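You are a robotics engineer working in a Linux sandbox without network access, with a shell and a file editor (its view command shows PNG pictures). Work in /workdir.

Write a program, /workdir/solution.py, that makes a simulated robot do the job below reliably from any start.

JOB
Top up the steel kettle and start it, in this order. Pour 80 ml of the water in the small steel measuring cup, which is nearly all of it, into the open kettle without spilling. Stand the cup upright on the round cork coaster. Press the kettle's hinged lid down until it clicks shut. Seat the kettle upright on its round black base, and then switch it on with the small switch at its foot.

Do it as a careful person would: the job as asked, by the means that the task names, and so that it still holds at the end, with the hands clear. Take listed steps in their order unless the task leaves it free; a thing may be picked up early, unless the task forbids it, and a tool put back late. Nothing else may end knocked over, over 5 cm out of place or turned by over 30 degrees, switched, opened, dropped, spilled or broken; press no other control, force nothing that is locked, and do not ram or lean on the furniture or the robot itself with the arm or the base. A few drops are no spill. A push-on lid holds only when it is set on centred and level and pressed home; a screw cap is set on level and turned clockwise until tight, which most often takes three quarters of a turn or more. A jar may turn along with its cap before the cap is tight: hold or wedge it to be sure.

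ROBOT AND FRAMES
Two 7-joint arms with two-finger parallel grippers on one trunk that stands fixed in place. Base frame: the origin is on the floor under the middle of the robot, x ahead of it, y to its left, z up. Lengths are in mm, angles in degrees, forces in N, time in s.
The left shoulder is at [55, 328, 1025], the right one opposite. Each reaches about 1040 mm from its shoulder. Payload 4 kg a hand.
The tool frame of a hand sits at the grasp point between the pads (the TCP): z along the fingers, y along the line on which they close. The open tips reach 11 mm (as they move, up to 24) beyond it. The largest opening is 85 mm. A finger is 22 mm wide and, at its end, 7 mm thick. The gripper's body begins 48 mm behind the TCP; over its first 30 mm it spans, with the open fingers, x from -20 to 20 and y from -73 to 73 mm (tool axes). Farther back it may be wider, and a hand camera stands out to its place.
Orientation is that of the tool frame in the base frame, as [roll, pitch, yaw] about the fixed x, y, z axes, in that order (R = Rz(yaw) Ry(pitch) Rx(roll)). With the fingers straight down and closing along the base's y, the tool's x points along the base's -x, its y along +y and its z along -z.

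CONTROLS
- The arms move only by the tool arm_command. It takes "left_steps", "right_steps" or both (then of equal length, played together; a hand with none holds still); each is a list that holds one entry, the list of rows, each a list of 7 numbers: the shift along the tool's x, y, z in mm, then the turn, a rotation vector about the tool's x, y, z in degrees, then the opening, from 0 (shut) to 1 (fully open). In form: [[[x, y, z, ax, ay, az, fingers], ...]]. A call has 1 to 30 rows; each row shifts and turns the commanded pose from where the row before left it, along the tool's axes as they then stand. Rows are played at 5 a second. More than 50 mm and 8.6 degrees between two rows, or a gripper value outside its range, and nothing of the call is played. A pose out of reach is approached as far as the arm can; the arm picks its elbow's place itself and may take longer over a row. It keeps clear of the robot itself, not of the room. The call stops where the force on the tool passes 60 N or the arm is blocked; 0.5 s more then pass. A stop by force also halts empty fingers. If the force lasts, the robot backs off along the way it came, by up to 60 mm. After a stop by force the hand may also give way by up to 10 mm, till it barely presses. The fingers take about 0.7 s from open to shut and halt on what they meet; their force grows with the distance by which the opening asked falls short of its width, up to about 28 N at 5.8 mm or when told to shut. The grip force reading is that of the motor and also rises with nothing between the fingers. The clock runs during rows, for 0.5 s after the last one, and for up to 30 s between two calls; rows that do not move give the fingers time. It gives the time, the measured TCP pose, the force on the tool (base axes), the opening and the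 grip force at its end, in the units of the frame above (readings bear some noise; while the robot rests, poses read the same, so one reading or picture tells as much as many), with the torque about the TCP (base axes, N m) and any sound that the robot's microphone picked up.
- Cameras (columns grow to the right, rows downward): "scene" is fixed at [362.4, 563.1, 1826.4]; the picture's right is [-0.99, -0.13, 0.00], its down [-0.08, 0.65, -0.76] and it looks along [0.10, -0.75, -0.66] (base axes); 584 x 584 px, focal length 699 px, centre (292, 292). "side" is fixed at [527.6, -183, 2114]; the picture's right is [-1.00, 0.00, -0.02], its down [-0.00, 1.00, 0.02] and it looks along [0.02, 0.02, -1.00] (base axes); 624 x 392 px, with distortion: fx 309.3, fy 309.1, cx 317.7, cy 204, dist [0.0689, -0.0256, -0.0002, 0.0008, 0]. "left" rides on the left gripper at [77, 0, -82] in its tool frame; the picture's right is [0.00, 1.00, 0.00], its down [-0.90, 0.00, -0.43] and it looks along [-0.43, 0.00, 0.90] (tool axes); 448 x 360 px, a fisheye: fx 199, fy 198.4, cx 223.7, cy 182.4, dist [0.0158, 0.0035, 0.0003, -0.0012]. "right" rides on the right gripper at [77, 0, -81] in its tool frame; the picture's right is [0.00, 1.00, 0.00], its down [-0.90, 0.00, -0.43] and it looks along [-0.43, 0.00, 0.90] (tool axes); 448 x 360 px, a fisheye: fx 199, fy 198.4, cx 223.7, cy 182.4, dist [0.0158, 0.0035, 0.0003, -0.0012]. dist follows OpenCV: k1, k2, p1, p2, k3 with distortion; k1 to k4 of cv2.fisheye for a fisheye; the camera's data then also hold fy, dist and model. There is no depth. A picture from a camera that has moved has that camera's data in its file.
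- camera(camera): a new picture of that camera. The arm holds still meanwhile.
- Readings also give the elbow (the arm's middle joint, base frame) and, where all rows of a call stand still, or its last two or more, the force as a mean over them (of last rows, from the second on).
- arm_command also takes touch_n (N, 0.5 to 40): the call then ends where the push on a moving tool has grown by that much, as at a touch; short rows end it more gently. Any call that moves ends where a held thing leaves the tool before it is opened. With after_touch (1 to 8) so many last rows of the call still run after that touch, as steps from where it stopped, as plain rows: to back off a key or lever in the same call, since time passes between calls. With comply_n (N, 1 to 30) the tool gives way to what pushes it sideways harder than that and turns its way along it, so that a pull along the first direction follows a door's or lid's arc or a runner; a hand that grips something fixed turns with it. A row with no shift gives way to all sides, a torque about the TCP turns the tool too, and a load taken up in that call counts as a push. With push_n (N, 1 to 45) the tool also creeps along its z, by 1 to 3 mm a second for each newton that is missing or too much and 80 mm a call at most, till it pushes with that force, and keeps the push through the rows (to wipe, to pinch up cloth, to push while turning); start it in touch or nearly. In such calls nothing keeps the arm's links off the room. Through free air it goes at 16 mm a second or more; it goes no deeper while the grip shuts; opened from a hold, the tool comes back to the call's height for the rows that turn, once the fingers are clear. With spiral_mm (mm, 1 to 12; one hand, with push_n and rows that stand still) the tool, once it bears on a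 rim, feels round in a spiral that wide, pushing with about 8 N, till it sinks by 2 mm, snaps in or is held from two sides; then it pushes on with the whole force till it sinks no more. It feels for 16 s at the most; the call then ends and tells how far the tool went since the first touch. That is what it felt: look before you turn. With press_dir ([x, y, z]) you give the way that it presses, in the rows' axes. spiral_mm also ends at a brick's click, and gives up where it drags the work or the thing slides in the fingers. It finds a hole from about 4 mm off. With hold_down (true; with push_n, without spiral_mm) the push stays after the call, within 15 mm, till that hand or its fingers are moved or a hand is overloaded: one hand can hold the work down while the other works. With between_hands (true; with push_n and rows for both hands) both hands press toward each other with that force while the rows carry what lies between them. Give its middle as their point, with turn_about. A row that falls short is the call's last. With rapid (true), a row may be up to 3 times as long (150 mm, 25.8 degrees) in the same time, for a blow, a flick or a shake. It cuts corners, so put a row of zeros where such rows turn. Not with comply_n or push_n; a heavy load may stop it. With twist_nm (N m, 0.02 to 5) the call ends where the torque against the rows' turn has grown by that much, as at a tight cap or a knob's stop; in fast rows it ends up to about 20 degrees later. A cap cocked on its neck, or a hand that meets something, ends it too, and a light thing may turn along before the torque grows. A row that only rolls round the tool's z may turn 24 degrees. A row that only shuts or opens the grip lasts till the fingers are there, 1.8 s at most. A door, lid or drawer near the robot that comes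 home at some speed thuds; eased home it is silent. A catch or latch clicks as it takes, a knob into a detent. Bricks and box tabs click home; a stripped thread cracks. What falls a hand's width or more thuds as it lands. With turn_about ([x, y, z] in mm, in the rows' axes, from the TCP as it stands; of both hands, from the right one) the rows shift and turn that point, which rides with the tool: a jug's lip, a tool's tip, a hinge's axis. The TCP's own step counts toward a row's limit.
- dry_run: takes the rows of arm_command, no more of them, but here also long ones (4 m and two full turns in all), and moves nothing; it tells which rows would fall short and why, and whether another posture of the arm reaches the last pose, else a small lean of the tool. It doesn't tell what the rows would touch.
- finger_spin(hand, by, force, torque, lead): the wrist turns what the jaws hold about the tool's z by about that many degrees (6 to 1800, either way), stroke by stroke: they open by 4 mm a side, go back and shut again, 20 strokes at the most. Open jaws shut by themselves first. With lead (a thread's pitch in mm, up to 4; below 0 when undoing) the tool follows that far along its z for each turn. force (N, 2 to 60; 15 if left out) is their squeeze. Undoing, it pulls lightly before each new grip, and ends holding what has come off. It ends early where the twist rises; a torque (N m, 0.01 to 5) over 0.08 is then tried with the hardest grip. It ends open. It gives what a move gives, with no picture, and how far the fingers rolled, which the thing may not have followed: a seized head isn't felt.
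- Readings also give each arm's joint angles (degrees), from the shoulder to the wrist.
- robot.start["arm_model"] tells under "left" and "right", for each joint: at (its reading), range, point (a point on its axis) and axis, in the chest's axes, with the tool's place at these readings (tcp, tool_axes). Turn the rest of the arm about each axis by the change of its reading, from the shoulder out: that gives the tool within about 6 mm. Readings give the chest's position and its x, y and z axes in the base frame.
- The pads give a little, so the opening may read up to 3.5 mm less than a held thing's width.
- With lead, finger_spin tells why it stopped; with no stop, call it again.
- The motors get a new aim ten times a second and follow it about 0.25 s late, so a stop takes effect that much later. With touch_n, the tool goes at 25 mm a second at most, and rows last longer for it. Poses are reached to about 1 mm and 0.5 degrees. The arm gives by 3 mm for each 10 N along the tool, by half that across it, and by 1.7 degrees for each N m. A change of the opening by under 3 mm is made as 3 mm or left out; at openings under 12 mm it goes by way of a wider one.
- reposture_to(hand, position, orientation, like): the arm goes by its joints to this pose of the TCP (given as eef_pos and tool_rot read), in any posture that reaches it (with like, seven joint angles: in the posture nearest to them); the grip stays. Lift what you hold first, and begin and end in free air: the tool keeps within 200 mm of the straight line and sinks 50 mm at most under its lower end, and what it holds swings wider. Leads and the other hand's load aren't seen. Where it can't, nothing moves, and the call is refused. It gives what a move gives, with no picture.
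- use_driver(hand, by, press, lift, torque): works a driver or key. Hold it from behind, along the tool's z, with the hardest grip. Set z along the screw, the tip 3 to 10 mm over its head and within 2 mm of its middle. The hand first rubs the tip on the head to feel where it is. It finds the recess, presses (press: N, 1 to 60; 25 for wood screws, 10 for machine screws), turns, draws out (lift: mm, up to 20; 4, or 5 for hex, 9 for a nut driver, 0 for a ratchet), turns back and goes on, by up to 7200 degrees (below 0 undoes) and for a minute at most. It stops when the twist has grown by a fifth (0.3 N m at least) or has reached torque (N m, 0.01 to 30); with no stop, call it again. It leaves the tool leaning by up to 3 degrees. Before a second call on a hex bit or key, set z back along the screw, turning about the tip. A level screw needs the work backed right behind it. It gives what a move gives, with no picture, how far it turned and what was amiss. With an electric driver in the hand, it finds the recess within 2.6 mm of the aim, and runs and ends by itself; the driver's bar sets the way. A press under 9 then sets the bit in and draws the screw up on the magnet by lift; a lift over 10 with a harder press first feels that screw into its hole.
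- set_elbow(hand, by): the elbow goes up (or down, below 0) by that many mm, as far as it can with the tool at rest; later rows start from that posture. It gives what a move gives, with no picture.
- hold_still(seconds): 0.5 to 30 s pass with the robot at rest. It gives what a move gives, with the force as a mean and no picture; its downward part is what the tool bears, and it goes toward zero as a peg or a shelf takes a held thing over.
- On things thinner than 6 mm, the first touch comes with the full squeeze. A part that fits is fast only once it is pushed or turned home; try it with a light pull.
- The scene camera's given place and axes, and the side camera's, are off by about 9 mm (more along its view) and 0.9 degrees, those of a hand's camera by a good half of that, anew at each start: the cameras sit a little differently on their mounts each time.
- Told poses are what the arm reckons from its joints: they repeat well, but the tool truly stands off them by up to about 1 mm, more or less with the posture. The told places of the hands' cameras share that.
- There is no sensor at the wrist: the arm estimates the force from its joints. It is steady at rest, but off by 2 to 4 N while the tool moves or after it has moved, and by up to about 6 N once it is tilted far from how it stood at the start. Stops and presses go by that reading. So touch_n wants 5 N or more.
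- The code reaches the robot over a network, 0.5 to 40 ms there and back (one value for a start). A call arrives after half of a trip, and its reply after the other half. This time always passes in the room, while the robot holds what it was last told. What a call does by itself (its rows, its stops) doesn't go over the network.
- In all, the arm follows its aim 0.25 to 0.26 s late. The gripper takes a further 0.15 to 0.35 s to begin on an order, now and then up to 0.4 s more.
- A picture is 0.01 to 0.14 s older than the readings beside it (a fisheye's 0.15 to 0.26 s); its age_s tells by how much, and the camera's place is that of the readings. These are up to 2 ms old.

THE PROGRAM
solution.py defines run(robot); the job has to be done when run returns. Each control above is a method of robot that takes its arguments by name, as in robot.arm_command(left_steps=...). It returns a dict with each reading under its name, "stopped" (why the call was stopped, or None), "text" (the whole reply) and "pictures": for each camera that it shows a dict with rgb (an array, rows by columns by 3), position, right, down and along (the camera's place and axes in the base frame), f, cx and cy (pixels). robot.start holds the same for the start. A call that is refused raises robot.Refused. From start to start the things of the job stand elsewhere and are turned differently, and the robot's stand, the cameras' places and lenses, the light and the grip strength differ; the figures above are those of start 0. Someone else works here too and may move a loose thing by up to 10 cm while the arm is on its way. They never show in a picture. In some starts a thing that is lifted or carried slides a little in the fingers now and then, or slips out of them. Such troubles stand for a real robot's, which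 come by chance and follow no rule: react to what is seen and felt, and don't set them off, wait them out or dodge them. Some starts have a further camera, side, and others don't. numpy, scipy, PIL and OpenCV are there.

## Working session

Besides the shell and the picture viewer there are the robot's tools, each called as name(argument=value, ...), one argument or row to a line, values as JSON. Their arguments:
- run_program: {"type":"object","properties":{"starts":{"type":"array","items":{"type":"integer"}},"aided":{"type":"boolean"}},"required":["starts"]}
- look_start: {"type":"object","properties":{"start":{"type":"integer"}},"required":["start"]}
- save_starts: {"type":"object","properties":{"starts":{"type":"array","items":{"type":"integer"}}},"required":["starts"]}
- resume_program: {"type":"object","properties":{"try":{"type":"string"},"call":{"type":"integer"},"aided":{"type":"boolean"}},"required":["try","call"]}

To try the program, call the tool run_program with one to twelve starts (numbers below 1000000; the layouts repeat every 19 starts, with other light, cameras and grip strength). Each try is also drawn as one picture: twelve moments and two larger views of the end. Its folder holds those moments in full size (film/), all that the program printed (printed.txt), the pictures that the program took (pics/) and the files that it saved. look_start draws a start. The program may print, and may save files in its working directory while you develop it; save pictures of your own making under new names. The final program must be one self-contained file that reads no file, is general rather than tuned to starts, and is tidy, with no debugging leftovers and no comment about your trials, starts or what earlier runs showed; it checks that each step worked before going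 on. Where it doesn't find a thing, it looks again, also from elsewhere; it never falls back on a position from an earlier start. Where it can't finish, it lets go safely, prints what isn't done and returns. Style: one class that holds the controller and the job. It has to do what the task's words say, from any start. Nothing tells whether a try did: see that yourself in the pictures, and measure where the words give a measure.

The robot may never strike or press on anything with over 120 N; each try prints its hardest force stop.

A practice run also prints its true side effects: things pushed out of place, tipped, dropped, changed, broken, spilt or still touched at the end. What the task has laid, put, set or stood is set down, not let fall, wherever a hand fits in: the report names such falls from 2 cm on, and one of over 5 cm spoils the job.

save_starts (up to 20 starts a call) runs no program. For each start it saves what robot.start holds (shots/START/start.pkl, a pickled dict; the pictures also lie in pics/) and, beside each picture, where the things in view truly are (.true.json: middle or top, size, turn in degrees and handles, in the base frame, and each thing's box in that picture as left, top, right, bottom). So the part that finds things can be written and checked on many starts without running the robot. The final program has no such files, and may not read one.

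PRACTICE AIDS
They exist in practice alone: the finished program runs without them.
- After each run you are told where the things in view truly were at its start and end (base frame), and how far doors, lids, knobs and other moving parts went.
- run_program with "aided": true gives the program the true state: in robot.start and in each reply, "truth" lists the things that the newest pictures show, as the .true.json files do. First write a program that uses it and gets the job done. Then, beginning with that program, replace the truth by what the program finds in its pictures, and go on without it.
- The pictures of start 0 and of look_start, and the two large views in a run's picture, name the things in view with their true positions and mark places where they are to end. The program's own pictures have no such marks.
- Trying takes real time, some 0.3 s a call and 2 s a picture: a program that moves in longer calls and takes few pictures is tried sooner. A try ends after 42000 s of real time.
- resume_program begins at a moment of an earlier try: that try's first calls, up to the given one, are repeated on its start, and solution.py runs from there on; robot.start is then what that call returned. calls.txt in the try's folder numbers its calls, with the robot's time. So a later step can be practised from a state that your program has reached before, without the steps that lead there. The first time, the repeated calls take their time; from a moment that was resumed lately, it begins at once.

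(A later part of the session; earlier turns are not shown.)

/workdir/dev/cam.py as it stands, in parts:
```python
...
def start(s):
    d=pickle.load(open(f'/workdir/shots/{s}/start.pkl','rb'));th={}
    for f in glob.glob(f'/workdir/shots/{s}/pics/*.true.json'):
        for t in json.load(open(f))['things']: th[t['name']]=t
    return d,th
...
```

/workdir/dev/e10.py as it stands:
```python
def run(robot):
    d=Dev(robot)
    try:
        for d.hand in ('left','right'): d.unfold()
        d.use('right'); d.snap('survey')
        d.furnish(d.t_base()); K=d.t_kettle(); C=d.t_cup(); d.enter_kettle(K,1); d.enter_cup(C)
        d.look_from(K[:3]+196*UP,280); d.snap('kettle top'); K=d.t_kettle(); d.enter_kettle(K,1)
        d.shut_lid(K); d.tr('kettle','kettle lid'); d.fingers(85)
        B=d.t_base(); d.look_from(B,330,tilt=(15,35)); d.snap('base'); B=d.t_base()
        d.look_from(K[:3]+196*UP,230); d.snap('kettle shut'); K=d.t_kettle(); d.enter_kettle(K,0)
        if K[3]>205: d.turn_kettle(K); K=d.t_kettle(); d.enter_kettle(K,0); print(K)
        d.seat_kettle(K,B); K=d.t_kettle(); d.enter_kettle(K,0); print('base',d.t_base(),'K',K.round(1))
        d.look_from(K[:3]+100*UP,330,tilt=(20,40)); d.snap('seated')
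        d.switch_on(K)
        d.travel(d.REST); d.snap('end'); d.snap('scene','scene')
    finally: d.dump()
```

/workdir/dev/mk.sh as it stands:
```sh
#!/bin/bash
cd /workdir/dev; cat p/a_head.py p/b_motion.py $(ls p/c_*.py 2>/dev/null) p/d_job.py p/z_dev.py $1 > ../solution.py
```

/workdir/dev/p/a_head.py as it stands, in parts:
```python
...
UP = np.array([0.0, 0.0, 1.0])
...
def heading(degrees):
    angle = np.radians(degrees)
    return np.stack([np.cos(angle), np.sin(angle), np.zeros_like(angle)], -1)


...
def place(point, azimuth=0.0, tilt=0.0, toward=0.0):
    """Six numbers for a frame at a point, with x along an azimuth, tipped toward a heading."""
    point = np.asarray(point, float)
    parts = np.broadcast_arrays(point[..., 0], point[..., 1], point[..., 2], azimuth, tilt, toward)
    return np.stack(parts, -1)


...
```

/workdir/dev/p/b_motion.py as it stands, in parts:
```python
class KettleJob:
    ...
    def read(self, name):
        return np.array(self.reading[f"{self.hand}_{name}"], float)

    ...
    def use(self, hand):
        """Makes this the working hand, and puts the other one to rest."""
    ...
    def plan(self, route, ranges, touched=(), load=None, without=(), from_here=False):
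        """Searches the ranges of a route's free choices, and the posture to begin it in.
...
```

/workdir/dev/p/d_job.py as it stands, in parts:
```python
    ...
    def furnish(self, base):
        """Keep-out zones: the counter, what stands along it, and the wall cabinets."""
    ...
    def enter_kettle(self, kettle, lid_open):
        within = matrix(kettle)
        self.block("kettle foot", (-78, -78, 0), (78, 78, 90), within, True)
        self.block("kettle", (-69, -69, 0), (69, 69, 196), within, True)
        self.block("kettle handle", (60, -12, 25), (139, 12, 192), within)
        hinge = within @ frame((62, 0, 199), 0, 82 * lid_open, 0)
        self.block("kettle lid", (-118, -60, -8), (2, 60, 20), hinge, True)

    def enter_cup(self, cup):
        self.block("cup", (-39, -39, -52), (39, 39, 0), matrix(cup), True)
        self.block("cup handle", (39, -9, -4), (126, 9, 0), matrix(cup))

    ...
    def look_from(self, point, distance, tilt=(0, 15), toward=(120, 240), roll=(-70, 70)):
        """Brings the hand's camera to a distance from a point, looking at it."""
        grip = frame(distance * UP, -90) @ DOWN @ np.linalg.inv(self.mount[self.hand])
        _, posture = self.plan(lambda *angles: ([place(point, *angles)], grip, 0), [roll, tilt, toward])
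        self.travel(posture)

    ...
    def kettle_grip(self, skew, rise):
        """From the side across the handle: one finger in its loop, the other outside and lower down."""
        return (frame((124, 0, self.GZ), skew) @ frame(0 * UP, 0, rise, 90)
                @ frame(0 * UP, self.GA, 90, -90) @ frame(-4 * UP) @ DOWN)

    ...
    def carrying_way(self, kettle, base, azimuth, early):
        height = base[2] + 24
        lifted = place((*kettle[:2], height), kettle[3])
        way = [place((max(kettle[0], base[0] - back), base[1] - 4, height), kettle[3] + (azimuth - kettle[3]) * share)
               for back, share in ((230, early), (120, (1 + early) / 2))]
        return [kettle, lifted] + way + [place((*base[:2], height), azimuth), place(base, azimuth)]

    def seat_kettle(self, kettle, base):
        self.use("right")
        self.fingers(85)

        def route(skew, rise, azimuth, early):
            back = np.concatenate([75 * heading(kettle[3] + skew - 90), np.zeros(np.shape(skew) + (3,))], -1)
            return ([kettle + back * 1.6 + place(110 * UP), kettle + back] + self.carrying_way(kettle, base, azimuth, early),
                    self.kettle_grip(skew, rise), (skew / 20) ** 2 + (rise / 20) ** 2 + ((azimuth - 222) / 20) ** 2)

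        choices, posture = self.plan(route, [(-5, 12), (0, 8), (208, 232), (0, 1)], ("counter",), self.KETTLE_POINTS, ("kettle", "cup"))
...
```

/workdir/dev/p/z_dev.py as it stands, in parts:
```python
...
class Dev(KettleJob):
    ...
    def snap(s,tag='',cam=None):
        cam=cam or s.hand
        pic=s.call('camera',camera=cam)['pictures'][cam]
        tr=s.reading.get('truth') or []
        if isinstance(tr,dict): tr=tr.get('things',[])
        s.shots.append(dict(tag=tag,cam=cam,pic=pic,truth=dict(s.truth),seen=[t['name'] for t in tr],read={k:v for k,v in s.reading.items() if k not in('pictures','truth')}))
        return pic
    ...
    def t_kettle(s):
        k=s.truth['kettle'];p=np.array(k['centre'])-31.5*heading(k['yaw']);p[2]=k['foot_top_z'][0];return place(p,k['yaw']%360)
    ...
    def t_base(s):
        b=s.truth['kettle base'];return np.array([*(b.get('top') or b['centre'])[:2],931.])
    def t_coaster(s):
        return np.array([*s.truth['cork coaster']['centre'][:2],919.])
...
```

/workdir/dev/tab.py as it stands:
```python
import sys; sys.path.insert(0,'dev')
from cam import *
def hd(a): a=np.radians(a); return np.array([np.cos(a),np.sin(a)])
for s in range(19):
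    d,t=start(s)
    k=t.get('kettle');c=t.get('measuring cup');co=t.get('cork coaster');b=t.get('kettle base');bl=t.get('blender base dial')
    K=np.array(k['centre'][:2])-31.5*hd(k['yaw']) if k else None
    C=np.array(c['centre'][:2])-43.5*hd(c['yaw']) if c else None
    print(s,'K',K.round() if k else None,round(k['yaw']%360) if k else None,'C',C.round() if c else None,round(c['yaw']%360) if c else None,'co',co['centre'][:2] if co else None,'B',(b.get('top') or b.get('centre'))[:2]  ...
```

run_program(
  starts=[14,12],
  aided=true,
)

```text
start 14: the program crashed; ended at 82 s after 40 calls; force stops 0; side effects: none; picture: runs/014_start14/film.png
truly, at the start (base frame, mm): measuring cup middle [458.0, -100.0, 940.0], turned -180.0 degrees; kettle middle [464.0, -310.0, 1012.0], turned -118.0 degrees; cork coaster middle [519.0, 25.0, 916.0], turned 39.0 degrees; kettle lid middle [455.0, -329.0, 1170.0], turned to 81.9 degrees (shut 0.0, open 82.0); kettle base top [791.0, -366.0, 931.0], turned 180.0 degrees; kettle switch middle [368.0, -286.0, 936.0], turned to -0.0 degrees (shut 0.0, open 14.0); knotted salt sachet middle [475.0, 485.0, 955.0], turned 180.0 degrees; broccoli floret middle [682.0, 187.0, 1052.0], turned -104.0 degrees; blender base dial middle [667.0, -182.0, 984.0], turned to 0.0 degrees (shut 0.0, open 140.0); broccoli floret middle [702.0, 208.0, 1008.0], turned -107.0 degrees; broccoli floret middle [683.0, 151.0, 1013.0], turned -31.0 degrees; broccoli floret middle [741.0, 216.0, 1027.0], turned 177.0 degrees; broccoli floret middle [725.0, 164.0, 1038.0], turned 90.0 degrees; broccoli floret middle [712.0, 116.0, 1032.0], turned -129.0 degrees; crumpled freezer bag middle [570.0, 640.0, 931.0], turned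 180.0 degrees; broccoli floret middle [700.0, 107.0, 988.0], turned 165.0 degrees
truly, at the end (base frame, mm): measuring cup middle [458.0, -100.0, 940.0], turned -180.0 degrees; kettle middle [448.0, -282.0, 1012.0], turned -180.0 degrees; cork coaster middle [519.0, 25.0, 916.0], turned 39.0 degrees; kettle lid middle [476.0, -282.0, 1113.0], turned to -0.0 degrees (shut 0.0, open 82.0); kettle base top [791.0, -366.0, 931.0], turned 180.0 degrees; kettle switch middle [424.0, -185.0, 936.0], turned to 0.0 degrees (shut 0.0, open 14.0); blender base dial middle [667.0, -182.0, 984.0], turned to 0.0 degrees (shut 0.0, open 140.0); coffee maker brew button middle [410.0, -700.0, 1186.0], slid to -0.0 (shut 0.0, open 3.0); knotted salt sachet middle [475.0, 485.0, 955.0], turned 180.0 degrees; broccoli floret middle [682.0, 187.0, 1052.0], turned -104.0 degrees; blender base middle [765.0, -165.0, 996.0], turned -80.0 degrees
truly, parts that move: kettle lid turns from 0 (shut) to 82 (open) degrees: 81.9 at the start, -0 to 81.9 on the way, -0 at the end; kettle switch turns from 0 (shut) to 14 (open) degrees: -0 at the start, -0 to -0 on the way, 0 at the end; blender base dial turns from 0 (shut) to 140 (open) degrees: 0 at the start, 0 to 0 on the way, 0 at the end; coffee maker brew button slides from 0 (shut) to 3 (open) mm: -0 at the start, -0 to -0 on the way, -0 at the end; coffee maker lid turns from 0 (shut) to 100 (open) degrees: -0 at the start, -0 to -0 on the way, -0 at the end; toaster lever slides from 0 (shut) to 74 (open) mm: -0 at the start, -0 to -0 on the way, -0 at the end; toaster browning dial turns from 0 (shut) to 250 (open) degrees: 100 at the start, 100 to 100 on the way, 100 at the end; toaster cancel button slides from 0 (shut) to 2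 (open) mm: -0 at the start, -0 to -0 on the way, -0 at the end
  plan cost 0.10 [ 38.  15. 120.] q0 [ 8. -8. -2. 77.  1. 84. 31.] spare 33.0 6 {}
   travel [0.03 0.   0.03 0.03]
  plan cost 0.54 [ 18.  39.   5. -17.] q0 [ 39. -10.  68.  81. -28.  91.  89.] spare 13.0 6 {'kettle lid': 23}
   travel [0.28 0.02 0.02 0.02]
  STOP arm_command stopped in row 16 (right hand): the force on the tool changed by as much as was asked; the commanded pose now lies on the row's line, as far along as the tool got
   heard: click
press t 47.1 pos [483.4, -272.1, 1164.8] F [-1.2, 1.4, 0.5] T [-0.29, 0.04, 0.0] w 0.0 q [40.6, 15.8, 51.0, 71.3, -16.5, 95.5, 69.9]
lid click True
    T kettle {'centre': [464.0, -310.0, 1012.0], 'yaw': -118.0, 'tilt': 0, 'foot_top_z': [914.0, 1110.0]}
    T kettle lid {'centre': [478.0, -285.0, 1113.0], 'now': -0.0}
  plan cost 0.06 [-25.  15. 205.] q0 [ -0.  21.   4.  74.   2.  48. -25.] spare 69.0 6 {}
   travel [0.36 0.16 0.01 0.16]
  plan cost 0.02 [  5.   7. 187.] q0 [  3. -14.  -3.  94.  -1.  68.   0.] spare 49.0 6 {}
   travel [0.01 0.01 0.   0.01]
  plan cost 0.30 [179.   5.] q0 [-10.   7.  -0.  77.  -5.  94.  72.] spare 23.0 6 {}
   travel [0.24 0.   0.16 0.16]
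turn grip 23.4
[ 479.5 -282.   914.   180.     0.     0. ]
  plan cost 13.72 [  8.   7. 217.   0.] q0 [  69.   39.   10.   86. -136. -123.  -10.] spare -6.0 6 {'left appliances': 15, 'right appliances': 18, 'mast': 0}
Traceback (most recent call last):
  File "solution.py", line 651, in run
    d.seat_kettle(K,B); K=d.t_kettle(); d.enter_kettle(K,0); print('base',d.t_base(),'K',K.round(1))
    ~~~~~~~~~~~~~^^^^^
  File "solution.py", line 528, in seat_kettle
    choices, posture = self.plan(route, [(-5, 12), (0, 8), (208, 232), (0, 1)], ("counter",), self.KETTLE_POINTS, ("kettle", "cup"))
                       ~~~~~~~~~^^^^^^^^^^^^^^^^^^^^^^^^^^^^^^^^^^^^^^^^^^^^^^^^^^^^^^^^^^^^^^^^^^^^^^^^^^^^^^^^^^^^^^^^^^^^^^^^^^^^
  File "solution.py", line 270, in plan
    raise RuntimeError("no clear way was found")
RuntimeError: no clear way was found

start 12: the program crashed; ended at 51 s after 26 calls; force stops 0; side effects: none; picture: runs/014_start12/film.png
truly, at the start (base frame, mm): measuring cup middle [545.0, 61.0, 940.0], turned -103.0 degrees; kettle middle [463.0, -322.0, 1012.0], turned 178.0 degrees; cork coaster middle [419.0, 174.0, 916.0], turned 80.0 degrees; kettle lid middle [441.0, -322.0, 1170.0], turned to 81.9 degrees (shut 0.0, open 82.0); kettle base top [791.0, -366.0, 931.0], turned 180.0 degrees; kettle switch middle [441.0, -225.0, 936.0], turned to -0.0 degrees (shut 0.0, open 14.0); knotted salt sachet middle [475.0, 485.0, 955.0], turned 180.0 degrees; broccoli floret middle [682.0, 187.0, 1052.0], turned -104.0 degrees; blender base dial middle [667.0, -182.0, 984.0], turned to 0.0 degrees (shut 0.0, open 140.0); coffee maker brew button middle [410.0, -700.0, 1186.0], slid to -0.0 (shut 0.0, open 3.0); broccoli floret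 middle [702.0, 208.0, 1008.0], turned -107.0 degrees; broccoli floret middle [683.0, 151.0, 1013.0], turned -31.0 degrees; broccoli floret middle [741.0, 216.0, 1027.0], turned 177.0 degrees; broccoli floret middle [725.0, 164.0, 1038.0], turned 90.0 degrees; broccoli floret middle [712.0, 116.0, 1032.0], turned -129.0 degrees; crumpled freezer bag middle [570.0, 640.0, 931.0], turned 180.0 degrees
truly, at the end (base frame, mm): measuring cup middle [545.0, 61.0, 940.0], turned -103.0 degrees; kettle middle [463.0, -322.0, 1012.0], turned 178.0 degrees; cork coaster middle [419.0, 174.0, 916.0], turned 80.0 degrees; kettle lid middle [491.0, -323.0, 1113.0], turned to -0.0 degrees (shut 0.0, open 82.0); kettle base top [791.0, -366.0, 931.0], turned 180.0 degrees; kettle switch middle [441.0, -225.0, 936.0], turned to 0.0 degrees (shut 0.0, open 14.0); blender base dial middle [667.0, -182.0, 984.0], turned to 0.0 degrees (shut 0.0, open 140.0); knotted salt sachet middle [475.0, 485.0, 955.0], turned 180.0 degrees; blender base middle [765.0, -165.0, 996.0], turned -80.0 degrees; broccoli floret middle [682.0, 187.0, 1052.0], turned -104.0 degrees
truly, parts that move: kettle lid turns from 0 (shut) to 82 (open) degrees: 81.9 at the start, -0 to 81.9 on the way, -0 at the end; kettle switch turns from 0 (shut) to 14 (open) degrees: -0 at the start, -0 to -0 on the way, 0 at the end; blender base dial turns from 0 (shut) to 140 (open) degrees: 0 at the start, 0 to 0 on the way, 0 at the end; coffee maker brew button slides from 0 (shut) to 3 (open) mm: -0 at the start, -0 to -0 on the way, -0 at the end; toaster cancel button slides from 0 (shut) to 2 (open) mm: -0 at the start, -0 to -0 on the way, -0 at the end; toaster browning dial turns from 0 (shut) to 250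 (open) degrees: 100 at the start, 100 to 100 on the way, 100 at the end; toaster lever slides from 0 (shut) to 74 (open) mm: -0 at the start, -0 to -0 on the way, -0 at the end
  plan cost 0.10 [ -3.   0. 233.] q0 [ 2. -4. -0. 72.  2. 86. -5.] spare 31.0 6 {}
   travel [0.03 0.   0.03 0.03]
  plan cost 0.33 [-5. 36.  5.  1.] q0 [  0. -24.  -2.  94.   1.  74.  -8.] spare 16.0 6 {'kettle lid': 22}
   travel [0.1  0.07 0.02 0.07]
  STOP arm_command stopped in row 17 (right hand): the force on the tool changed by as much as was asked; the commanded pose now lies on the row's line, as far along as the tool got
   heard: click
press t 40.9 pos [506.1, -324.0, 1164.6] F [-0.1, -0.2, 1.7] T [0.11, -0.02, 0.16] w 0.0 q [-0.1, 14.2, -1.1, 68.5, 0.5, 91.6, -6.3]
lid click True
    T kettle {'centre': [463.0, -322.0, 1012.0], 'yaw': 178.0, 'tilt': 0, 'foot_top_z': [914.0, 1110.0]}
    T kettle lid {'centre': [491.0, -323.0, 1113.0], 'now': -0.0}
  plan cost 0.06 [-32.  15. 209.] q0 [ -1.  23.   1.  70.   7.  53. -37.] spare 64.0 6 {}
   travel [0.11 0.08 0.01 0.08]
  plan cost 0.02 [  0.   5. 181.] q0 [  1. -11.  -0.  90.   0.  70.  -0.] spare 47.0 6 {}
   travel [0.01 0.01 0.   0.01]
  plan cost 6.71 [  4.   8. 216.   0.] q0 [  70.   40.   23.   86. -138. -118.   -3.] spare -1.0 6 {'left appliances': 14, 'right appliances': 22, 'mast': 1}
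Traceback (most recent call last):
  File "solution.py", line 651, in run
    d.seat_kettle(K,B); K=d.t_kettle(); d.enter_kettle(K,0); print('base',d.t_base(),'K',K.round(1))
    ~~~~~~~~~~~~~^^^^^
  File "solution.py", line 528, in seat_kettle
    choices, posture = self.plan(route, [(-5, 12), (0, 8), (208, 232), (0, 1)], ("counter",), self.KETTLE_POINTS, ("kettle", "cup"))
                       ~~~~~~~~~^^^^^^^^^^^^^^^^^^^^^^^^^^^^^^^^^^^^^^^^^^^^^^^^^^^^^^^^^^^^^^^^^^^^^^^^^^^^^^^^^^^^^^^^^^^^^^^^^^^^
  File "solution.py", line 270, in plan
    raise RuntimeError("no clear way was found")
RuntimeError: no clear way was found
```

```bash
cd /workdir && cat dev/offplan.py && python dev/tab.py
```

```text
import sys,time; sys.path.insert(0,'dev')
from cam import start
src=''.join(open('dev/p/'+f).read() for f in ('a_head.py','b_motion.py','d_job.py','z_dev.py')); exec(src)
class R: pass
for st in map(int,sys.argv[1:]):
    d,t=start(st); r=R(); r.start=d; j=Dev(r); j.truth=t
    j.furnish(j.t_base()); K=j.t_kettle(); C=j.t_cup(); j.enter_kettle(K,1); j.hand='left'; j.use('left'); j.opening['left']=45
    t0=time.time(); print(st,'K',K[[0,1,3]].round(),'C',C[[0,1,3]].round())
    if abs(wrap(C[3]-115))>70: C[3]=115
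    try:
        ch,q=j.plan_cup(C,K)
    except RuntimeError as e: print(e)
print(j.forward(j.REST)[0].round(2), time.time()-t0)
0 K [ 536. -376.] 227 C [ 441. -204.] 359 co [504.0, -3.0] B [841.0, -416.0] dial [717.0, -232.0] L [374. 335.] R [ 374. -336.] scene [ 362.  563. 1826.]
1 K [ 570. -350.] 180 C [ 486. -206.] 106 co [473.0, 237.0] B [841.0, -366.0] dial [717.0, -182.0] L [373. 335.] R [ 374. -336.] scene [ 500.  676. 1766.]
2 K [ 542. -255.] 184 C [516. -66.] 94 co [454.0, 152.0] B [791.0, -366.0] dial [667.0, -182.0] L [374. 336.] R [ 373. -335.] scene [ 494.  566. 1916.]
3 K [ 481. -315.] 192 C [ 381. -133.] 48 co [406.0, 248.0] B [741.0, -366.0] dial [617.0, -182.0] L [373. 335.] R [ 374. -335.] scene [ -24. 1337. 2040.]
4 K [ 542. -309.] 174 C [396. -56.] 278 co [433.0, 63.0] B [791.0, -366.0] dial [667.0, -182.0] L [373. 335.] R [ 374. -335.] scene [ 401.  538. 1934.]
5 K [ 470. -350.] 180 C [ 361. -192.] 347 co [402.0, 5.0] B [741.0, -366.0] dial [617.0, -182.0] L [374. 336.] R [ 486. -227.] scene [ 140. -718. 2217.]
6 K [ 481. -368.] 230 C [ 506. -152.] 342 co [515.0, 109.0] B [791.0, -366.0] dial [667.0, -182.0] L [374. 336.] R [ 373. -336.] scene [ -58. -426. 1846.]
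7 K [ 478. -296.] 202 C [360. -74.] 40 co [419.0, 108.0] B [778.0, -385.0] dial [617.0, -182.0] L [374. 336.] R [ 374. -335.] scene [ 282.  -55. 2120.]
8 K [ 520. -400.] 180 C [ 591. -253.] 106 co [450.0, 44.0] B [791.0, -416.0] dial [667.0, -232.0] L [374. 336.] R [ 374. -335.] scene [  354. -1100.  1937.]
9 K [ 502. -281.] 194 C [471. -16.] 254 co [470.0, 142.0] B [791.0, -366.0] dial [667.0, -182.0] L [374. 335.] R [ 374. -336.] scene [ 488. -786. 1745.]
10 K [ 470. -350.] 180 C [ 402. -196.] 109 co [443.0, 221.0] B [741.0, -366.0] dial [617.0, -182.0] L [374. 335.] R [ 485. -226.] scene [ 357. -607. 1904.]
11 K [ 534. -385.] 172 C [ 609. -206.] 164 co [513.0, -21.0] B [841.0, -366.0] dial [717.0, -182.0] L [374. 335.] R [ 374. -336.] scene [ 339. -720. 1774.]
12 K [ 494. -323.] 178 C [555. 103.] 257 co [419.0, 174.0] B [791.0, -366.0] dial [667.0, -182.0] L [374. 335.] R [ 373. -335.] scene [ 483.  548. 1919.]
13 K [ 544. -370.] 182 C [ 519. -158.] 55 co [470.0, 235.0] B [878.0, -384.0] dial [717.0, -182.0] L [374. 336.] R [ 373. -336.] scene [ 163. -941. 2038.]
14 K [ 479. -282.] 242 C [ 502. -100.] 180 co [519.0, 25.0] B [791.0, -366.0] dial [667.0, -182.0] L [374. 335.] R [ 374. -335.] scene [ 373.  507. 1930.]
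15 K [ 470. -350.] 180 C [ 378. -185.] 22 co [476.0, 13.0] B [741.0, -366.0] dial [617.0, -182.0] L [374. 335.] R [ 485. -226.] scene [  87. -701. 1710.]
16 K [ 470. -350.] 180 C [ 372. -182.] 8 co [364.0, 65.0] B [741.0, -366.0] dial [617.0, -182.0] L [374. 336.] R [ 485. -227.] scene [ 172. -576. 1892.]
17 K [ 470. -350.] 180 C [ 446. -128.] 234 co [436.0, 261.0] B [741.0, -366.0] dial [617.0, -182.0] L [374. 335.] R [ 486. -227.] scene [ 112. -745. 2179.]
18 K [ 529. -385.] 181 C [ 526. -117.] 247 co [571.0, 116.0] B [841.0, -366.0] dial [717.0, -182.0] L [374. 335.] R [ 374. -335.] scene [ 469.  608. 1798.]
```

```bash
cd /workdir && cat > dev/offk.py <<'EOF'
import sys,time; sys.path.insert(0,'dev')
from cam import start
src=''.join(open('dev/p/'+f).read() for f in ('a_head.py','b_motion.py','d_job.py','z_dev.py')); exec(src)
class R: pass
hand=sys.argv[1]
for st in map(int,sys.argv[2:]):
    d,t=start(st); r=R(); r.start=d; j=Dev(r); j.truth=t
    base=j.t_base(); j.furnish(base); kettle=j.t_kettle(); j.enter_kettle(kettle,0); j.hand=hand; j.use(hand); j.opening[hand]=85
    j.enter_cup(place(j.t_coaster()+52*UP,100))
    print(st,'K',kettle[[0,1,3]].round(),end='')
    self=j
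    def route(skew, rise, azimuth, early):
        back = np.concatenate([75 * heading(kettle[3] + skew - 90), np.zeros(np.shape(skew) + (3,))], -1)
        return ([kettle + back * 1.6 + place(110 * UP), kettle + back] + self.carrying_way(kettle, base, azimuth, early),
                self.kettle_grip(skew, rise), (skew / 20) ** 2 + (rise / 20) ** 2 + ((azimuth - 222) / 20) ** 2)
    try:
        choices, posture = self.plan(route, [(-5, 12), (0, 8), (208, 232), (0, 1)], ("counter",), self.KETTLE_POINTS, ("kettle",))
    except RuntimeError as e: print(e)
EOF
python dev/offk.py left $(seq 0 18)
```

```text
0 K [ 536. -376.  227.]  plan cost 12.05 [ -3.   4. 213.   0.] q0 [ 43.  61. -72.  90. 149.  78. -55.] spare 6.0 4 {'left appliances': 14, 'mast': 19, 'resting hand': 20, 'resting arm': 24}
no clear way was found
1 K [ 570. -350.  180.]  plan cost 1.06 [  4.   1. 213.   0.] q0 [ -5.  60. -75. 104.  48. -19.  63.] spare 23.0 4 {'left appliances': 14, 'right appliances': 27}
2 K [ 542. -255.  184.]  plan cost 0.91 [  0.   5. 216.   0.] q0 [  9.  27. -24. 116.  70. -56.  18.] spare 28.0 4 {'left appliances': 14, 'right appliances': 23}
3 K [ 481. -315.  192.]  plan cost 0.84 [ -1.   2. 216.   0.] q0 [ 26.  27. -31. 123.  30. -53.  46.] spare 22.0 4 {'left appliances': 14, 'right appliances': 23}
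4 K [ 542. -309.  174.]  plan cost 0.96 [ -1.   5. 217.   0.] q0 [ 18.  34. -12. 100.  83. -66.   5.] spare 36.0 4 {'left appliances': 14, 'right appliances': 22, 'cup': 32}
5 K [ 470. -350.  180.]  plan cost 0.96 [ -2.   6. 216.   0.] q0 [ 24.  28. -22. 112.  64. -51.  19.] spare 33.0 4 {'left appliances': 14, 'right appliances': 24}
6 K [ 481. -368.  230.]  plan cost 13.59 [ -5.   2. 221.   0.] q0 [ 48.  71. -86.  92. 159.  93. -44.] spare 5.0 5 {'left appliances': 15, 'right appliances': 11, 'mast': 2, 'resting hand': 20, 'resting arm': -17}
no clear way was found
7 K [ 478. -296.  202.]  plan cost 0.91 [ -2.   3. 217.   0.] q0 [ 31.  26. -38. 126.   4. -54.  64.] spare 19.0 4 {'left appliances': 14, 'right appliances': 21}
8 K [ 520. -400.  180.]  plan cost 1.18 [  4.   1. 212.   0.] q0 [ 25.  37. -30. 106.  50. -48.  33.] spare 20.0 4 {'left appliances': 14, 'right appliances': 28}
9 K [ 502. -281.  194.]  plan cost 0.86 [ -1.   3. 216.   0.] q0 [ 21.  25. -31. 126.  33. -53.  44.] spare 19.0 4 {'left appliances': 14, 'right appliances': 22}
10 K [ 470. -350.  180.]  plan cost 0.82 [ -2.   2. 217.   0.] q0 [ 24.  31. -23. 113.  60. -56.  25.] spare 32.0 4 {'left appliances': 14, 'right appliances': 21}
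11 K [ 534. -385.  172.]  plan cost 1.15 [  7.   2. 213.   1.] q0 [ 21.  36. -24. 102.  67. -53.  18.] spare 24.0 4 {'left appliances': 14, 'right appliances': 26}
12 K [ 494. -323.  178.]  plan cost 0.83 [ -1.   2. 215.   0.] q0 [ 29.  29.  -6. 112.  67. -67.  16.] spare 33.0 4 {'left appliances': 14, 'right appliances': 24}
13 K [ 544. -370.  182.]  plan cost 5.38 [  4.   7. 211.   0.] q0 [  -1.   54.  -76.  104. -161.   15.  -95.] spare 13.0 4 {'left appliances': 5}
no clear way was found
14 K [ 479. -282.  242.]  plan cost 26.37 [ -5.   7. 219.   1.] q0 [ 52.  74. -95.  91. 158. 111. -38.] spare 6.0 6 {'left appliances': 15, 'right appliances': 19, 'mast': -18, 'resting hand': 9, 'resting arm': -17}
no clear way was found
15 K [ 470. -350.  180.]  plan cost 0.83 [ -0.   2. 216.   0.] q0 [ 28.  29. -18. 115.  57. -58.  25.] spare 30.0 4 {'left appliances': 14, 'right appliances': 23}
16 K [ 470. -350.  180.]  plan cost 0.94 [ -1.   5. 216.   0.] q0 [ 33.  27. -10. 113.  61. -58.  18.] spare 32.0 4 {'left appliances': 14, 'right appliances': 24, 'cup': 31}
17 K [ 470. -350.  180.]  plan cost 0.82 [ -2.   2. 217.   0.] q0 [ 24.  31. -23. 113.  60. -56.  25.] spare 32.0 4 {'left appliances': 14, 'right appliances': 21}
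18 K [ 529. -385.  181.]  plan cost 1.04 [  4.   0. 214.   1.] q0 [  1.  66. -83. 106.  11. -21. 106.] spare 21.0 4 {'left appliances': 14, 'right appliances': 26}
```

```bash
cd /workdir && python - <<'EOF'
s=open('dev/p/d_job.py').read()
s=s.replace('''    def seat_kettle(self, kettle, base):
        self.use("right")''','''    def seat_kettle(self, kettle, base):
        self.use("left")''')
open('dev/p/d_job.py','w').write(s)
s=open('dev/e10.py').read()
s=s.replace("d.look_from(K[:3]+100*UP,330,tilt=(20,40)); d.snap('seated')","d.use('right'); d.look_from(K[:3]+100*UP,330,tilt=(20,40)); d.snap('seated')")
open('dev/e10.py','w').write(s)
EOF
dev/mk.sh e10.py
```

```text
(no output)
```

run_program(
  starts=[14,12],
  aided=true,
)

```text
start 14: the program ran to its end; ended at 163 s after 88 calls; force stops 0; side effects: kettle base was pushed out of place; picture: runs/015_start14/film.png
truly, at the start (base frame, mm): measuring cup middle [458.0, -100.0, 940.0], turned -180.0 degrees; kettle middle [464.0, -310.0, 1012.0], turned -118.0 degrees; cork coaster middle [519.0, 25.0, 916.0], turned 39.0 degrees; kettle lid middle [455.0, -329.0, 1170.0], turned to 81.9 degrees (shut 0.0, open 82.0); kettle base top [791.0, -366.0, 931.0], turned 180.0 degrees; kettle switch middle [368.0, -286.0, 936.0], turned to -0.0 degrees (shut 0.0, open 14.0); knotted salt sachet middle [475.0, 485.0, 955.0], turned 180.0 degrees; broccoli floret middle [682.0, 187.0, 1052.0], turned -104.0 degrees; blender base dial middle [667.0, -182.0, 984.0], turned to 0.0 degrees (shut 0.0, open 140.0); broccoli floret middle [702.0, 208.0, 1008.0], turned -107.0 degrees; broccoli floret middle [683.0, 151.0, 1013.0], turned -31.0 degrees; broccoli floret middle [741.0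, 216.0, 1027.0], turned 177.0 degrees; broccoli floret middle [725.0, 164.0, 1038.0], turned 90.0 degrees; broccoli floret middle [712.0, 116.0, 1032.0], turned -129.0 degrees; crumpled freezer bag middle [570.0, 640.0, 931.0], turned 180.0 degrees; broccoli floret middle [700.0, 107.0, 988.0], turned 165.0 degrees
truly, at the end (base frame, mm): measuring cup middle [458.0, -100.0, 940.0], turned -180.0 degrees; kettle middle [680.0, -351.0, 1012.0], turned -151.0 degrees; cork coaster middle [519.0, 25.0, 916.0], turned 39.0 degrees; kettle lid middle [705.0, -338.0, 1113.0], turned to -0.0 degrees (shut 0.0, open 82.0); kettle base top [890.0, -346.0, 931.0], turned 151.0 degrees; kettle switch middle [612.0, -279.0, 936.0], turned to 0.0 degrees (shut 0.0, open 14.0); coffee maker brew button middle [410.0, -700.0, 1186.0], slid to -0.0 (shut 0.0, open 3.0); knotted salt sachet middle [475.0, 485.0, 955.0], turned 180.0 degrees; broccoli floret middle [682.0, 187.0, 1052.0], turned -104.0 degrees
truly, parts that move: kettle lid turns from 0 (shut) to 82 (open) degrees: 81.9 at the start, -0 to 81.9 on the way, -0 at the end; kettle switch turns from 0 (shut) to 14 (open) degrees: -0 at the start, -0 to 14 on the way, 0 at the end; blender base dial turns from 0 (shut) to 140 (open) degrees: 0 at the start, 0 to 0 on the way, 0 at the end; coffee maker brew button slides from 0 (shut) to 3 (open) mm: -0 at the start, -0 to -0 on the way, -0 at the end; coffee maker lid turns from 0 (shut) to 100 (open) degrees: -0 at the start, -0 to -0 on the way, -0 at the end; toaster lever slides from 0 (shut) to 74 (open) mm: -0 at the start, -0 to -0 on the way, -0 at the end; toaster browning dial turns from 0 (shut) to 250 (open) degrees: 100 at the start, 100 to 100 on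 the way, 100 at the end; breakfast top drawer slides from 0 (shut) to 400 (open) mm: 0 at the start, 0 to 0 on the way, 0 at the end
topped in row 5 (left hand): the arm was blocked; the commanded pose is now the measured one
over base t 118.1 pos [668.8, -460.8, 1035.9] F [-4.3, 2.6, 1.4] T [-0.46, 0.77, 0.94] w 66.8 q [54.2, 69.7, 8.9, 40.6, 13.3, -16.1, 30.5]
    in hand over base centre [  6.5 -35.4   0.4] dyaw 20.7 tilt 9 foot 903.0 w 66.8 handtilt 3.8
  STOP arm_command stopped in row 17 (left hand): the force on the tool changed by as much as was asked; the commanded pose now lies on the row's line, as far along as the tool got
down t 122.1 pos [667.8, -462.5, 1035.5] F [-1.9, 2.4, -0.4] T [-0.96, 0.56, 0.55] w 65.5 q [55.9, 70.5, 12.6, 41.1, 6.1, -18.7, 33.4]
    in hand on base centre [  6.6 -34.9   0.8] dyaw 20.6 tilt 6 foot 906.0 w 65.5 handtilt 1.8
  STOP arm_command stopped in row 2 (left hand): the held thing left the tool; the commanded pose is now the measured one
    in hand released centre [  6.5 -27.9  -2.5] dyaw 21.0 tilt 0 foot 914.0 w 84.7 handtilt 2.7
  STOP arm_command stopped in row 5 (left hand): the arm was blocked (hand on something outside); the commanded pose is now the measured one
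    T kettle {'centre': [693.0, -358.0, 1012.0], 'yaw': -142.0, 'tilt': 0, 'foot_top_z': [914.0, 1110.0]}
base [ 890. -346.  931.] K [ 717.8 -338.6  914.   218.     0.     0. ]
   travel [24.58 24.58  0.    6.05]
   travel [4.89 4.89 0.   0.81]
   travel [0.18 0.18 0.   0.12]
  plan cost 0.03 [ -0.  22. 178.] q0 [-3. -0. -2. 95. -0. 37.  1.] spare 50.0 4 {}
   travel [0. 0. 0. 0.]
  plan cost 0.25 [41. 37. 24.] q0 [  7.   3.   2. 116.   5.  23.  34.] spare 27.0 4 {'kettle foot': 32}
   travel [0.05 0.   0.01 0.01]
  STOP arm_command stopped in row 14 (right hand): the force on the tool changed by as much as was asked; the commanded pose now lies on the row's line, as far along as the tool got
press t 154.3 pos [597.2, -296.4, 959.7] F [-0.8, 0.9, 2.1] T [-0.09, -0.13, 0.1] w 0.0 q [6.9, 17.4, 3.0, 117.1, 5.7, 8.1, 32.6]
  STOP arm_command stopped in row 14 (right hand): the force on the tool changed by as much as was asked; the commanded pose now lies on the row's line, as far along as the tool got
   heard: click
press t 157.5 pos [598.0, -295.5, 950.8] F [-2.6, -0.7, 2.7] T [-0.12, -0.33, 0.3] w 0.0 q [7.1, 18.4, 3.3, 118.4, 5.9, 5.2, 32.2]
switch click True
    T kettle switch {'centre': [613.0, -279.0, 927.0], 'now': 14.0}
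    T kettle {'centre': [680.0, -351.0, 1012.0], 'yaw': -151.0, 'tilt': 0, 'foot_top_z': [914.0, 1110.0]}
   heard: click
   travel [0.01 0.01 0.   0.01]

start 12: the program ran to its end; ended at 130 s after 73 calls; force stops 0; side effects: kettle base was pushed out of place; picture: runs/015_start12/film.png
truly, at the start (base frame, mm): measuring cup middle [545.0, 61.0, 940.0], turned -103.0 degrees; kettle middle [463.0, -322.0, 1012.0], turned 178.0 degrees; cork coaster middle [419.0, 174.0, 916.0], turned 80.0 degrees; kettle lid middle [441.0, -322.0, 1170.0], turned to 81.9 degrees (shut 0.0, open 82.0); kettle base top [791.0, -366.0, 931.0], turned 180.0 degrees; kettle switch middle [441.0, -225.0, 936.0], turned to -0.0 degrees (shut 0.0, open 14.0); knotted salt sachet middle [475.0, 485.0, 955.0], turned 180.0 degrees; broccoli floret middle [682.0, 187.0, 1052.0], turned -104.0 degrees; blender base dial middle [667.0, -182.0, 984.0], turned to 0.0 degrees (shut 0.0, open 140.0); coffee maker brew button middle [410.0, -700.0, 1186.0], slid to -0.0 (shut 0.0, open 3.0); broccoli floret middle [702.0, 208.0, 1008.0], turned -107.0 degrees; broccoli floret middle [683.0, 151.0, 1013.0], turned -31.0 degrees; broccoli floret middle [741.0, 216.0, 1027.0], turned 177.0 degrees; broccoli floret middle [725.0, 164.0, 1038.0], turned 90.0 degrees; broccoli floret middle [712.0, 116.0, 1032.0], turned -129.0 degrees; crumpled freezer bag middle [570.0, 640.0, 931.0], turned 180.0 degrees
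truly, at the end (base frame, mm): measuring cup middle [545.0, 61.0, 940.0], turned -103.0 degrees; kettle middle [706.0, -387.0, 1012.0], turned -122.0 degrees; cork coaster middle [419.0, 174.0, 916.0], turned 80.0 degrees; kettle lid middle [721.0, -363.0, 1113.0], turned to -0.0 degrees (shut 0.0, open 82.0); kettle base top [890.0, -345.0, 931.0], turned 149.0 degrees; kettle switch middle [612.0, -355.0, 936.0], turned to 0.0 degrees (shut 0.0, open 14.0); coffee maker brew button middle [410.0, -700.0, 1186.0], slid to -0.0 (shut 0.0, open 3.0); knotted salt sachet middle [475.0, 485.0, 955.0], turned 180.0 degrees; broccoli floret middle [682.0, 187.0, 1052.0], turned -104.0 degrees
truly, parts that move: kettle lid turns from 0 (shut) to 82 (open) degrees: 81.9 at the start, -0 to 81.9 on the way, -0 at the end; kettle switch turns from 0 (shut) to 14 (open) degrees: -0 at the start, -0 to 14 on the way, 0 at the end; blender base dial turns from 0 (shut) to 140 (open) degrees: 0 at the start, 0 to 0 on the way, 0 at the end; coffee maker brew button slides from 0 (shut) to 3 (open) mm: -0 at the start, -0 to -0 on the way, -0 at the end; toaster cancel button slides from 0 (shut) to 2 (open) mm: -0 at the start, -0 to -0 on the way, -0 at the end; toaster browning dial turns from 0 (shut) to 250 (open) degrees: 100 at the start, 100 to 100 on the way, 100 at the end; toaster lever slides from 0 (shut) to 74 (open) mm: -0 at the start, -0 to -0 on the way, -0 at the end; breakfast top drawer slides from 0 (shut) to 400 (open) mm: 0 at the start, 0 to 0 on the way, 0 at the end
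t 1.9
lifted t 76.4 pos [370.5, -323.4, 1075.8] F [-2.2, -0.9, -14.6] T [-0.07, 1.79, 0.67] w 65.6 q [30.5, 45.3, -25.1, 99.4, 58.1, -50.3, 30.1]
16.7
    in hand kettle lifted centre [ 0.1  1.7 -4.1] dyaw -0.1 tilt 1 foot 950.0 w 65.6 handtilt 0.2
  STOP arm_command stopped in row 15 (left hand): the held thing left the tool; the commanded pose is now the measured one
    in hand kettle front centre [ 0.7 -3.3 -3.6] dyaw 2.7 tilt 0 foot 914.0 w 65.6 handtilt 3.5
  STOP arm_command stopped in row 11 (left hand): the arm was blocked; the commanded pose is now the measured one
  STOP arm_command stopped in row 7 (left hand): the arm was blocked; the commanded pose is now the measured one
over base t 87.5 pos [662.5, -469.7, 1035.3] F [-7.5, 0.9, -3.9] T [-0.31, 0.59, 1.29] w 66.7 q [51.0, 70.4, -2.9, 38.3, 14.2, -13.1, 41.5]
    in hand over base centre [  6.6 -34.5  -0.3] dyaw 20.5 tilt 9 foot 902.0 w 66.7 handtilt 4.2
  STOP arm_command stopped in row 14 (left hand): the force on the tool changed by as much as was asked; the commanded pose now lies on the row's line, as far along as the tool got
down t 90.9 pos [659.8, -472.1, 1034.7] F [-4.5, 0.4, -3.8] T [-0.09, 0.11, 0.89] w 65.1 q [52.9, 70.8, 1.4, 39.1, 7.5, -15.9, 43.6]
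    in hand on base centre [  4.5 -34.2  -0.2] dyaw 20.4 tilt 6 foot 906.0 w 65.1 handtilt 2.7
    in hand released centre [  6.4 -30.7  -2.8] dyaw 22.8 tilt 0 foot 914.0 w 85.3 handtilt 2.6
    T kettle {'centre': [706.0, -387.0, 1012.0], 'yaw': -122.0, 'tilt': 0, 'foot_top_z': [914.0, 1110.0]}
base [ 890. -345.  931.] K [ 722.7 -360.3  914.   238.     0.     0. ]
   travel [1.41 1.41 0.   0.28]
   travel [0.06 0.06 0.   0.03]
  plan cost 0.03 [ -6.  23. 181.] q0 [-3. -0.  0. 97. -0. 35. -3.] spare 48.0 4 {}
   travel [0. 0. 0. 0.]
  plan cost 0.22 [-48.  34.  -5.] q0 [  4.   4.   4. 112.   7.  30. -61.] spare 30.0 4 {'kettle foot': 32}
   travel [0.03 0.   0.   0.  ]
  STOP arm_command stopped in row 19 (right hand): the force on the tool changed by as much as was asked; the commanded pose now lies on the row's line, as far along as the tool got
   heard: click, click, click
press t 122.7 pos [594.0, -354.6, 951.2] F [0.5, -1.5, 0.8] T [-0.01, 0.06, 0.17] w 0.0 q [3.4, 18.4, 5.1, 115.5, 9.2, 12.0, -63.1]
switch click True
    T kettle switch {'centre': [613.0, -355.0, 927.0], 'now': 14.0}
    T kettle {'centre': [706.0, -387.0, 1012.0], 'yaw': -122.0, 'tilt': 0, 'foot_top_z': [914.0, 1110.0]}
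   heard: click
   travel [0. 0. 0. 0.]
```

```bash
cd /workdir && sed -n '/lid click/,/over base/p' runs/015_start14/printed.txt | cut -c1-260; echo ------; sed -n '/lid click/,/over base/p' runs/015_start12/printed.txt | cut -c1-260; tail -32 runs/015_start12/calls.txt | head -20 | cut -c1-200
```

```text
lid click True
    T kettle {'centre': [464.0, -310.0, 1012.0], 'yaw': -118.0, 'tilt': 0, 'foot_top_z': [914.0, 1110.0]}
    T kettle lid {'centre': [478.0, -285.0, 1113.0], 'now': -0.0}
  plan cost 0.06 [-25.  15. 205.] q0 [ -0.  21.   4.  74.   2.  48. -25.] spare 69.0 6 {}
   travel [0.36 0.15 0.01 0.15]
  plan cost 0.02 [  5.   7. 187.] q0 [  3. -14.  -3.  94.  -1.  68.   0.] spare 49.0 6 {}
   travel [0.01 0.01 0.   0.01]
  plan cost 0.30 [179.   5.] q0 [-10.   7.  -0.  77.  -5.  94.  72.] spare 23.0 6 {}
   travel [0.24 0.   0.16 0.16]
turn grip 23.4
[ 477.5 -282.   914.   180.     0.     0. ]
   travel [0.16 0.16 0.   0.16]
  plan cost 0.83 [ -1.   1. 216.   0.] q0 [ 32.  26.   0. 120.  65. -73.  19.] spare 24.0 4 {'left appliances': 14, 'right appliances': 22}
   travel [0.02 0.   0.02 0.01]
    T kettle {'centre': [446.0, -282.0, 1012.0], 'yaw': 180.0, 'tilt': 0, 'foot_top_z': [914.0, 1110.0]}
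    in hand kettle open centre [-0.6  0.2 -0.3] dyaw -0.0 tilt 0 foot 914.0 w 85.0 handtilt 0.2
  STOP arm_command stopped in row 1 (left hand): the held thing left the tool; the commanded pose is now the measured one
kettle grip 73.8 0.0
    in hand kettle grip centre [ 1.3 -0.1 -0.3] dyaw 0.2 tilt 0 foot 914.0 w 73.8 handtilt 0.2
lifted t 108.3 pos [353.0, -286.4, 1074.7] F [0.9, 2.1, -13.2] T [0.11, 1.5, 0.32] w 67.9 q [40.3, 39.8, -7.4, 109.2, 51.8, -64.3, 29.1]
15.3
    in hand kettle lifted centre [ 1.6  2.5 -3.8] dyaw -2.0 tilt 1 foot 948.0 w 67.9 handtilt 0.1
  STOP arm_command stopped in row 18 (left hand): the arm was blocked; the commanded pose is now the measured one
    in hand kettle front centre [ 1.5 -0.5 -3.4] dyaw -0.5 tilt 1 foot 913.0 w 66.5 handtilt 1.0
  STOP arm_command stopped in row 11 (left hand): the held thing left the tool; the commanded pose is now the measured one
  STOP arm_command stopped in row 5 (left hand): the arm was blocked; the commanded pose is now the measured one
over base t 118.1 pos [668.8, -460.8, 1035.9] F [-4.3, 2.6, 1.4] T [-0.46, 0.77, 0.94] w 66.8 q [54.2, 69.7, 8.9, 40.6, 13.3, -16.1, 30.5]
------
lid click True
    T kettle {'centre': [463.0, -322.0, 1012.0], 'yaw': 178.0, 'tilt': 0, 'foot_top_z': [914.0, 1110.0]}
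    T kettle lid {'centre': [491.0, -323.0, 1113.0], 'now': -0.0}
  plan cost 0.06 [-32.  15. 209.] q0 [ -1.  23.   1.  70.   7.  53. -37.] spare 64.0 6 {}
   travel [0.12 0.09 0.01 0.09]
  plan cost 0.02 [  0.   5. 181.] q0 [  1. -11.  -0.  90.   0.  70.  -0.] spare 47.0 6 {}
   travel [0.01 0.01 0.   0.01]
   travel [0. 0. 0. 0.]
  plan cost 0.82 [ -1.   2. 216.   0.] q0 [ 18.  31. -23. 111.  69. -59.  19.] spare 33.0 4 {'left appliances': 14, 'right appliances': 23}
   travel [0.01 0.   0.01 0.01]
    T kettle {'centre': [463.0, -322.0, 1012.0], 'yaw': 178.0, 'tilt': 0, 'foot_top_z': [914.0, 1110.0]}
    in hand kettle open centre [ 0.5  0.7 -0.1] dyaw -0.1 tilt 0 foot 914.0 w 85.3 handtilt 0.4
kettle grip 62.1 0.1
    in hand kettle grip centre [-2.6 -1.   3.8] dyaw 1.1 tilt 0 foot 914.0 w 62.1 handtilt 1.9
lifted t 76.4 pos [370.5, -323.4, 1075.8] F [-2.2, -0.9, -14.6] T [-0.07, 1.79, 0.67] w 65.6 q [30.5, 45.3, -25.1, 99.4, 58.1, -50.3, 30.1]
16.7
    in hand kettle lifted centre [ 0.1  1.7 -4.1] dyaw -0.1 tilt 1 foot 950.0 w 65.6 handtilt 0.2
  STOP arm_command stopped in row 15 (left hand): the held thing left the tool; the commanded pose is now the measured one
    in hand kettle front centre [ 0.7 -3.3 -3.6] dyaw 2.7 tilt 0 foot 914.0 w 65.6 handtilt 3.5
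  STOP arm_command stopped in row 11 (left hand): the arm was blocked; the commanded pose is now the measured one
  STOP arm_command stopped in row 7 (left hand): the arm was blocked; the commanded pose is now the measured one
over base t 87.5 pos [662.5, -469.7, 1035.3] F [-7.5, 0.9, -3.9] T [-0.31, 0.59, 1.29] w 66.7 q [51.0, 70.4, -2.9, 38.3, 14.2, -13.1, 41.5]
42 80.9 s arm_command
43 80.9 s camera
44 85.0 s arm_command
45 87.5 s arm_command
46 87.6 s camera
47 90.9 s arm_command
48 90.9 s camera
49 92.6 s arm_command
50 93.5 s arm_command
51 95.1 s arm_command
52 95.1 s camera
53 97.0 s arm_command
54 99.4 s arm_command
55 99.4 s camera
56 100.3 s arm_command
57 103.5 s reposture_to
58 106.6 s reposture_to
59 109.5 s reposture_to
60 109.6 s camera
61 111.8 s arm_command
```

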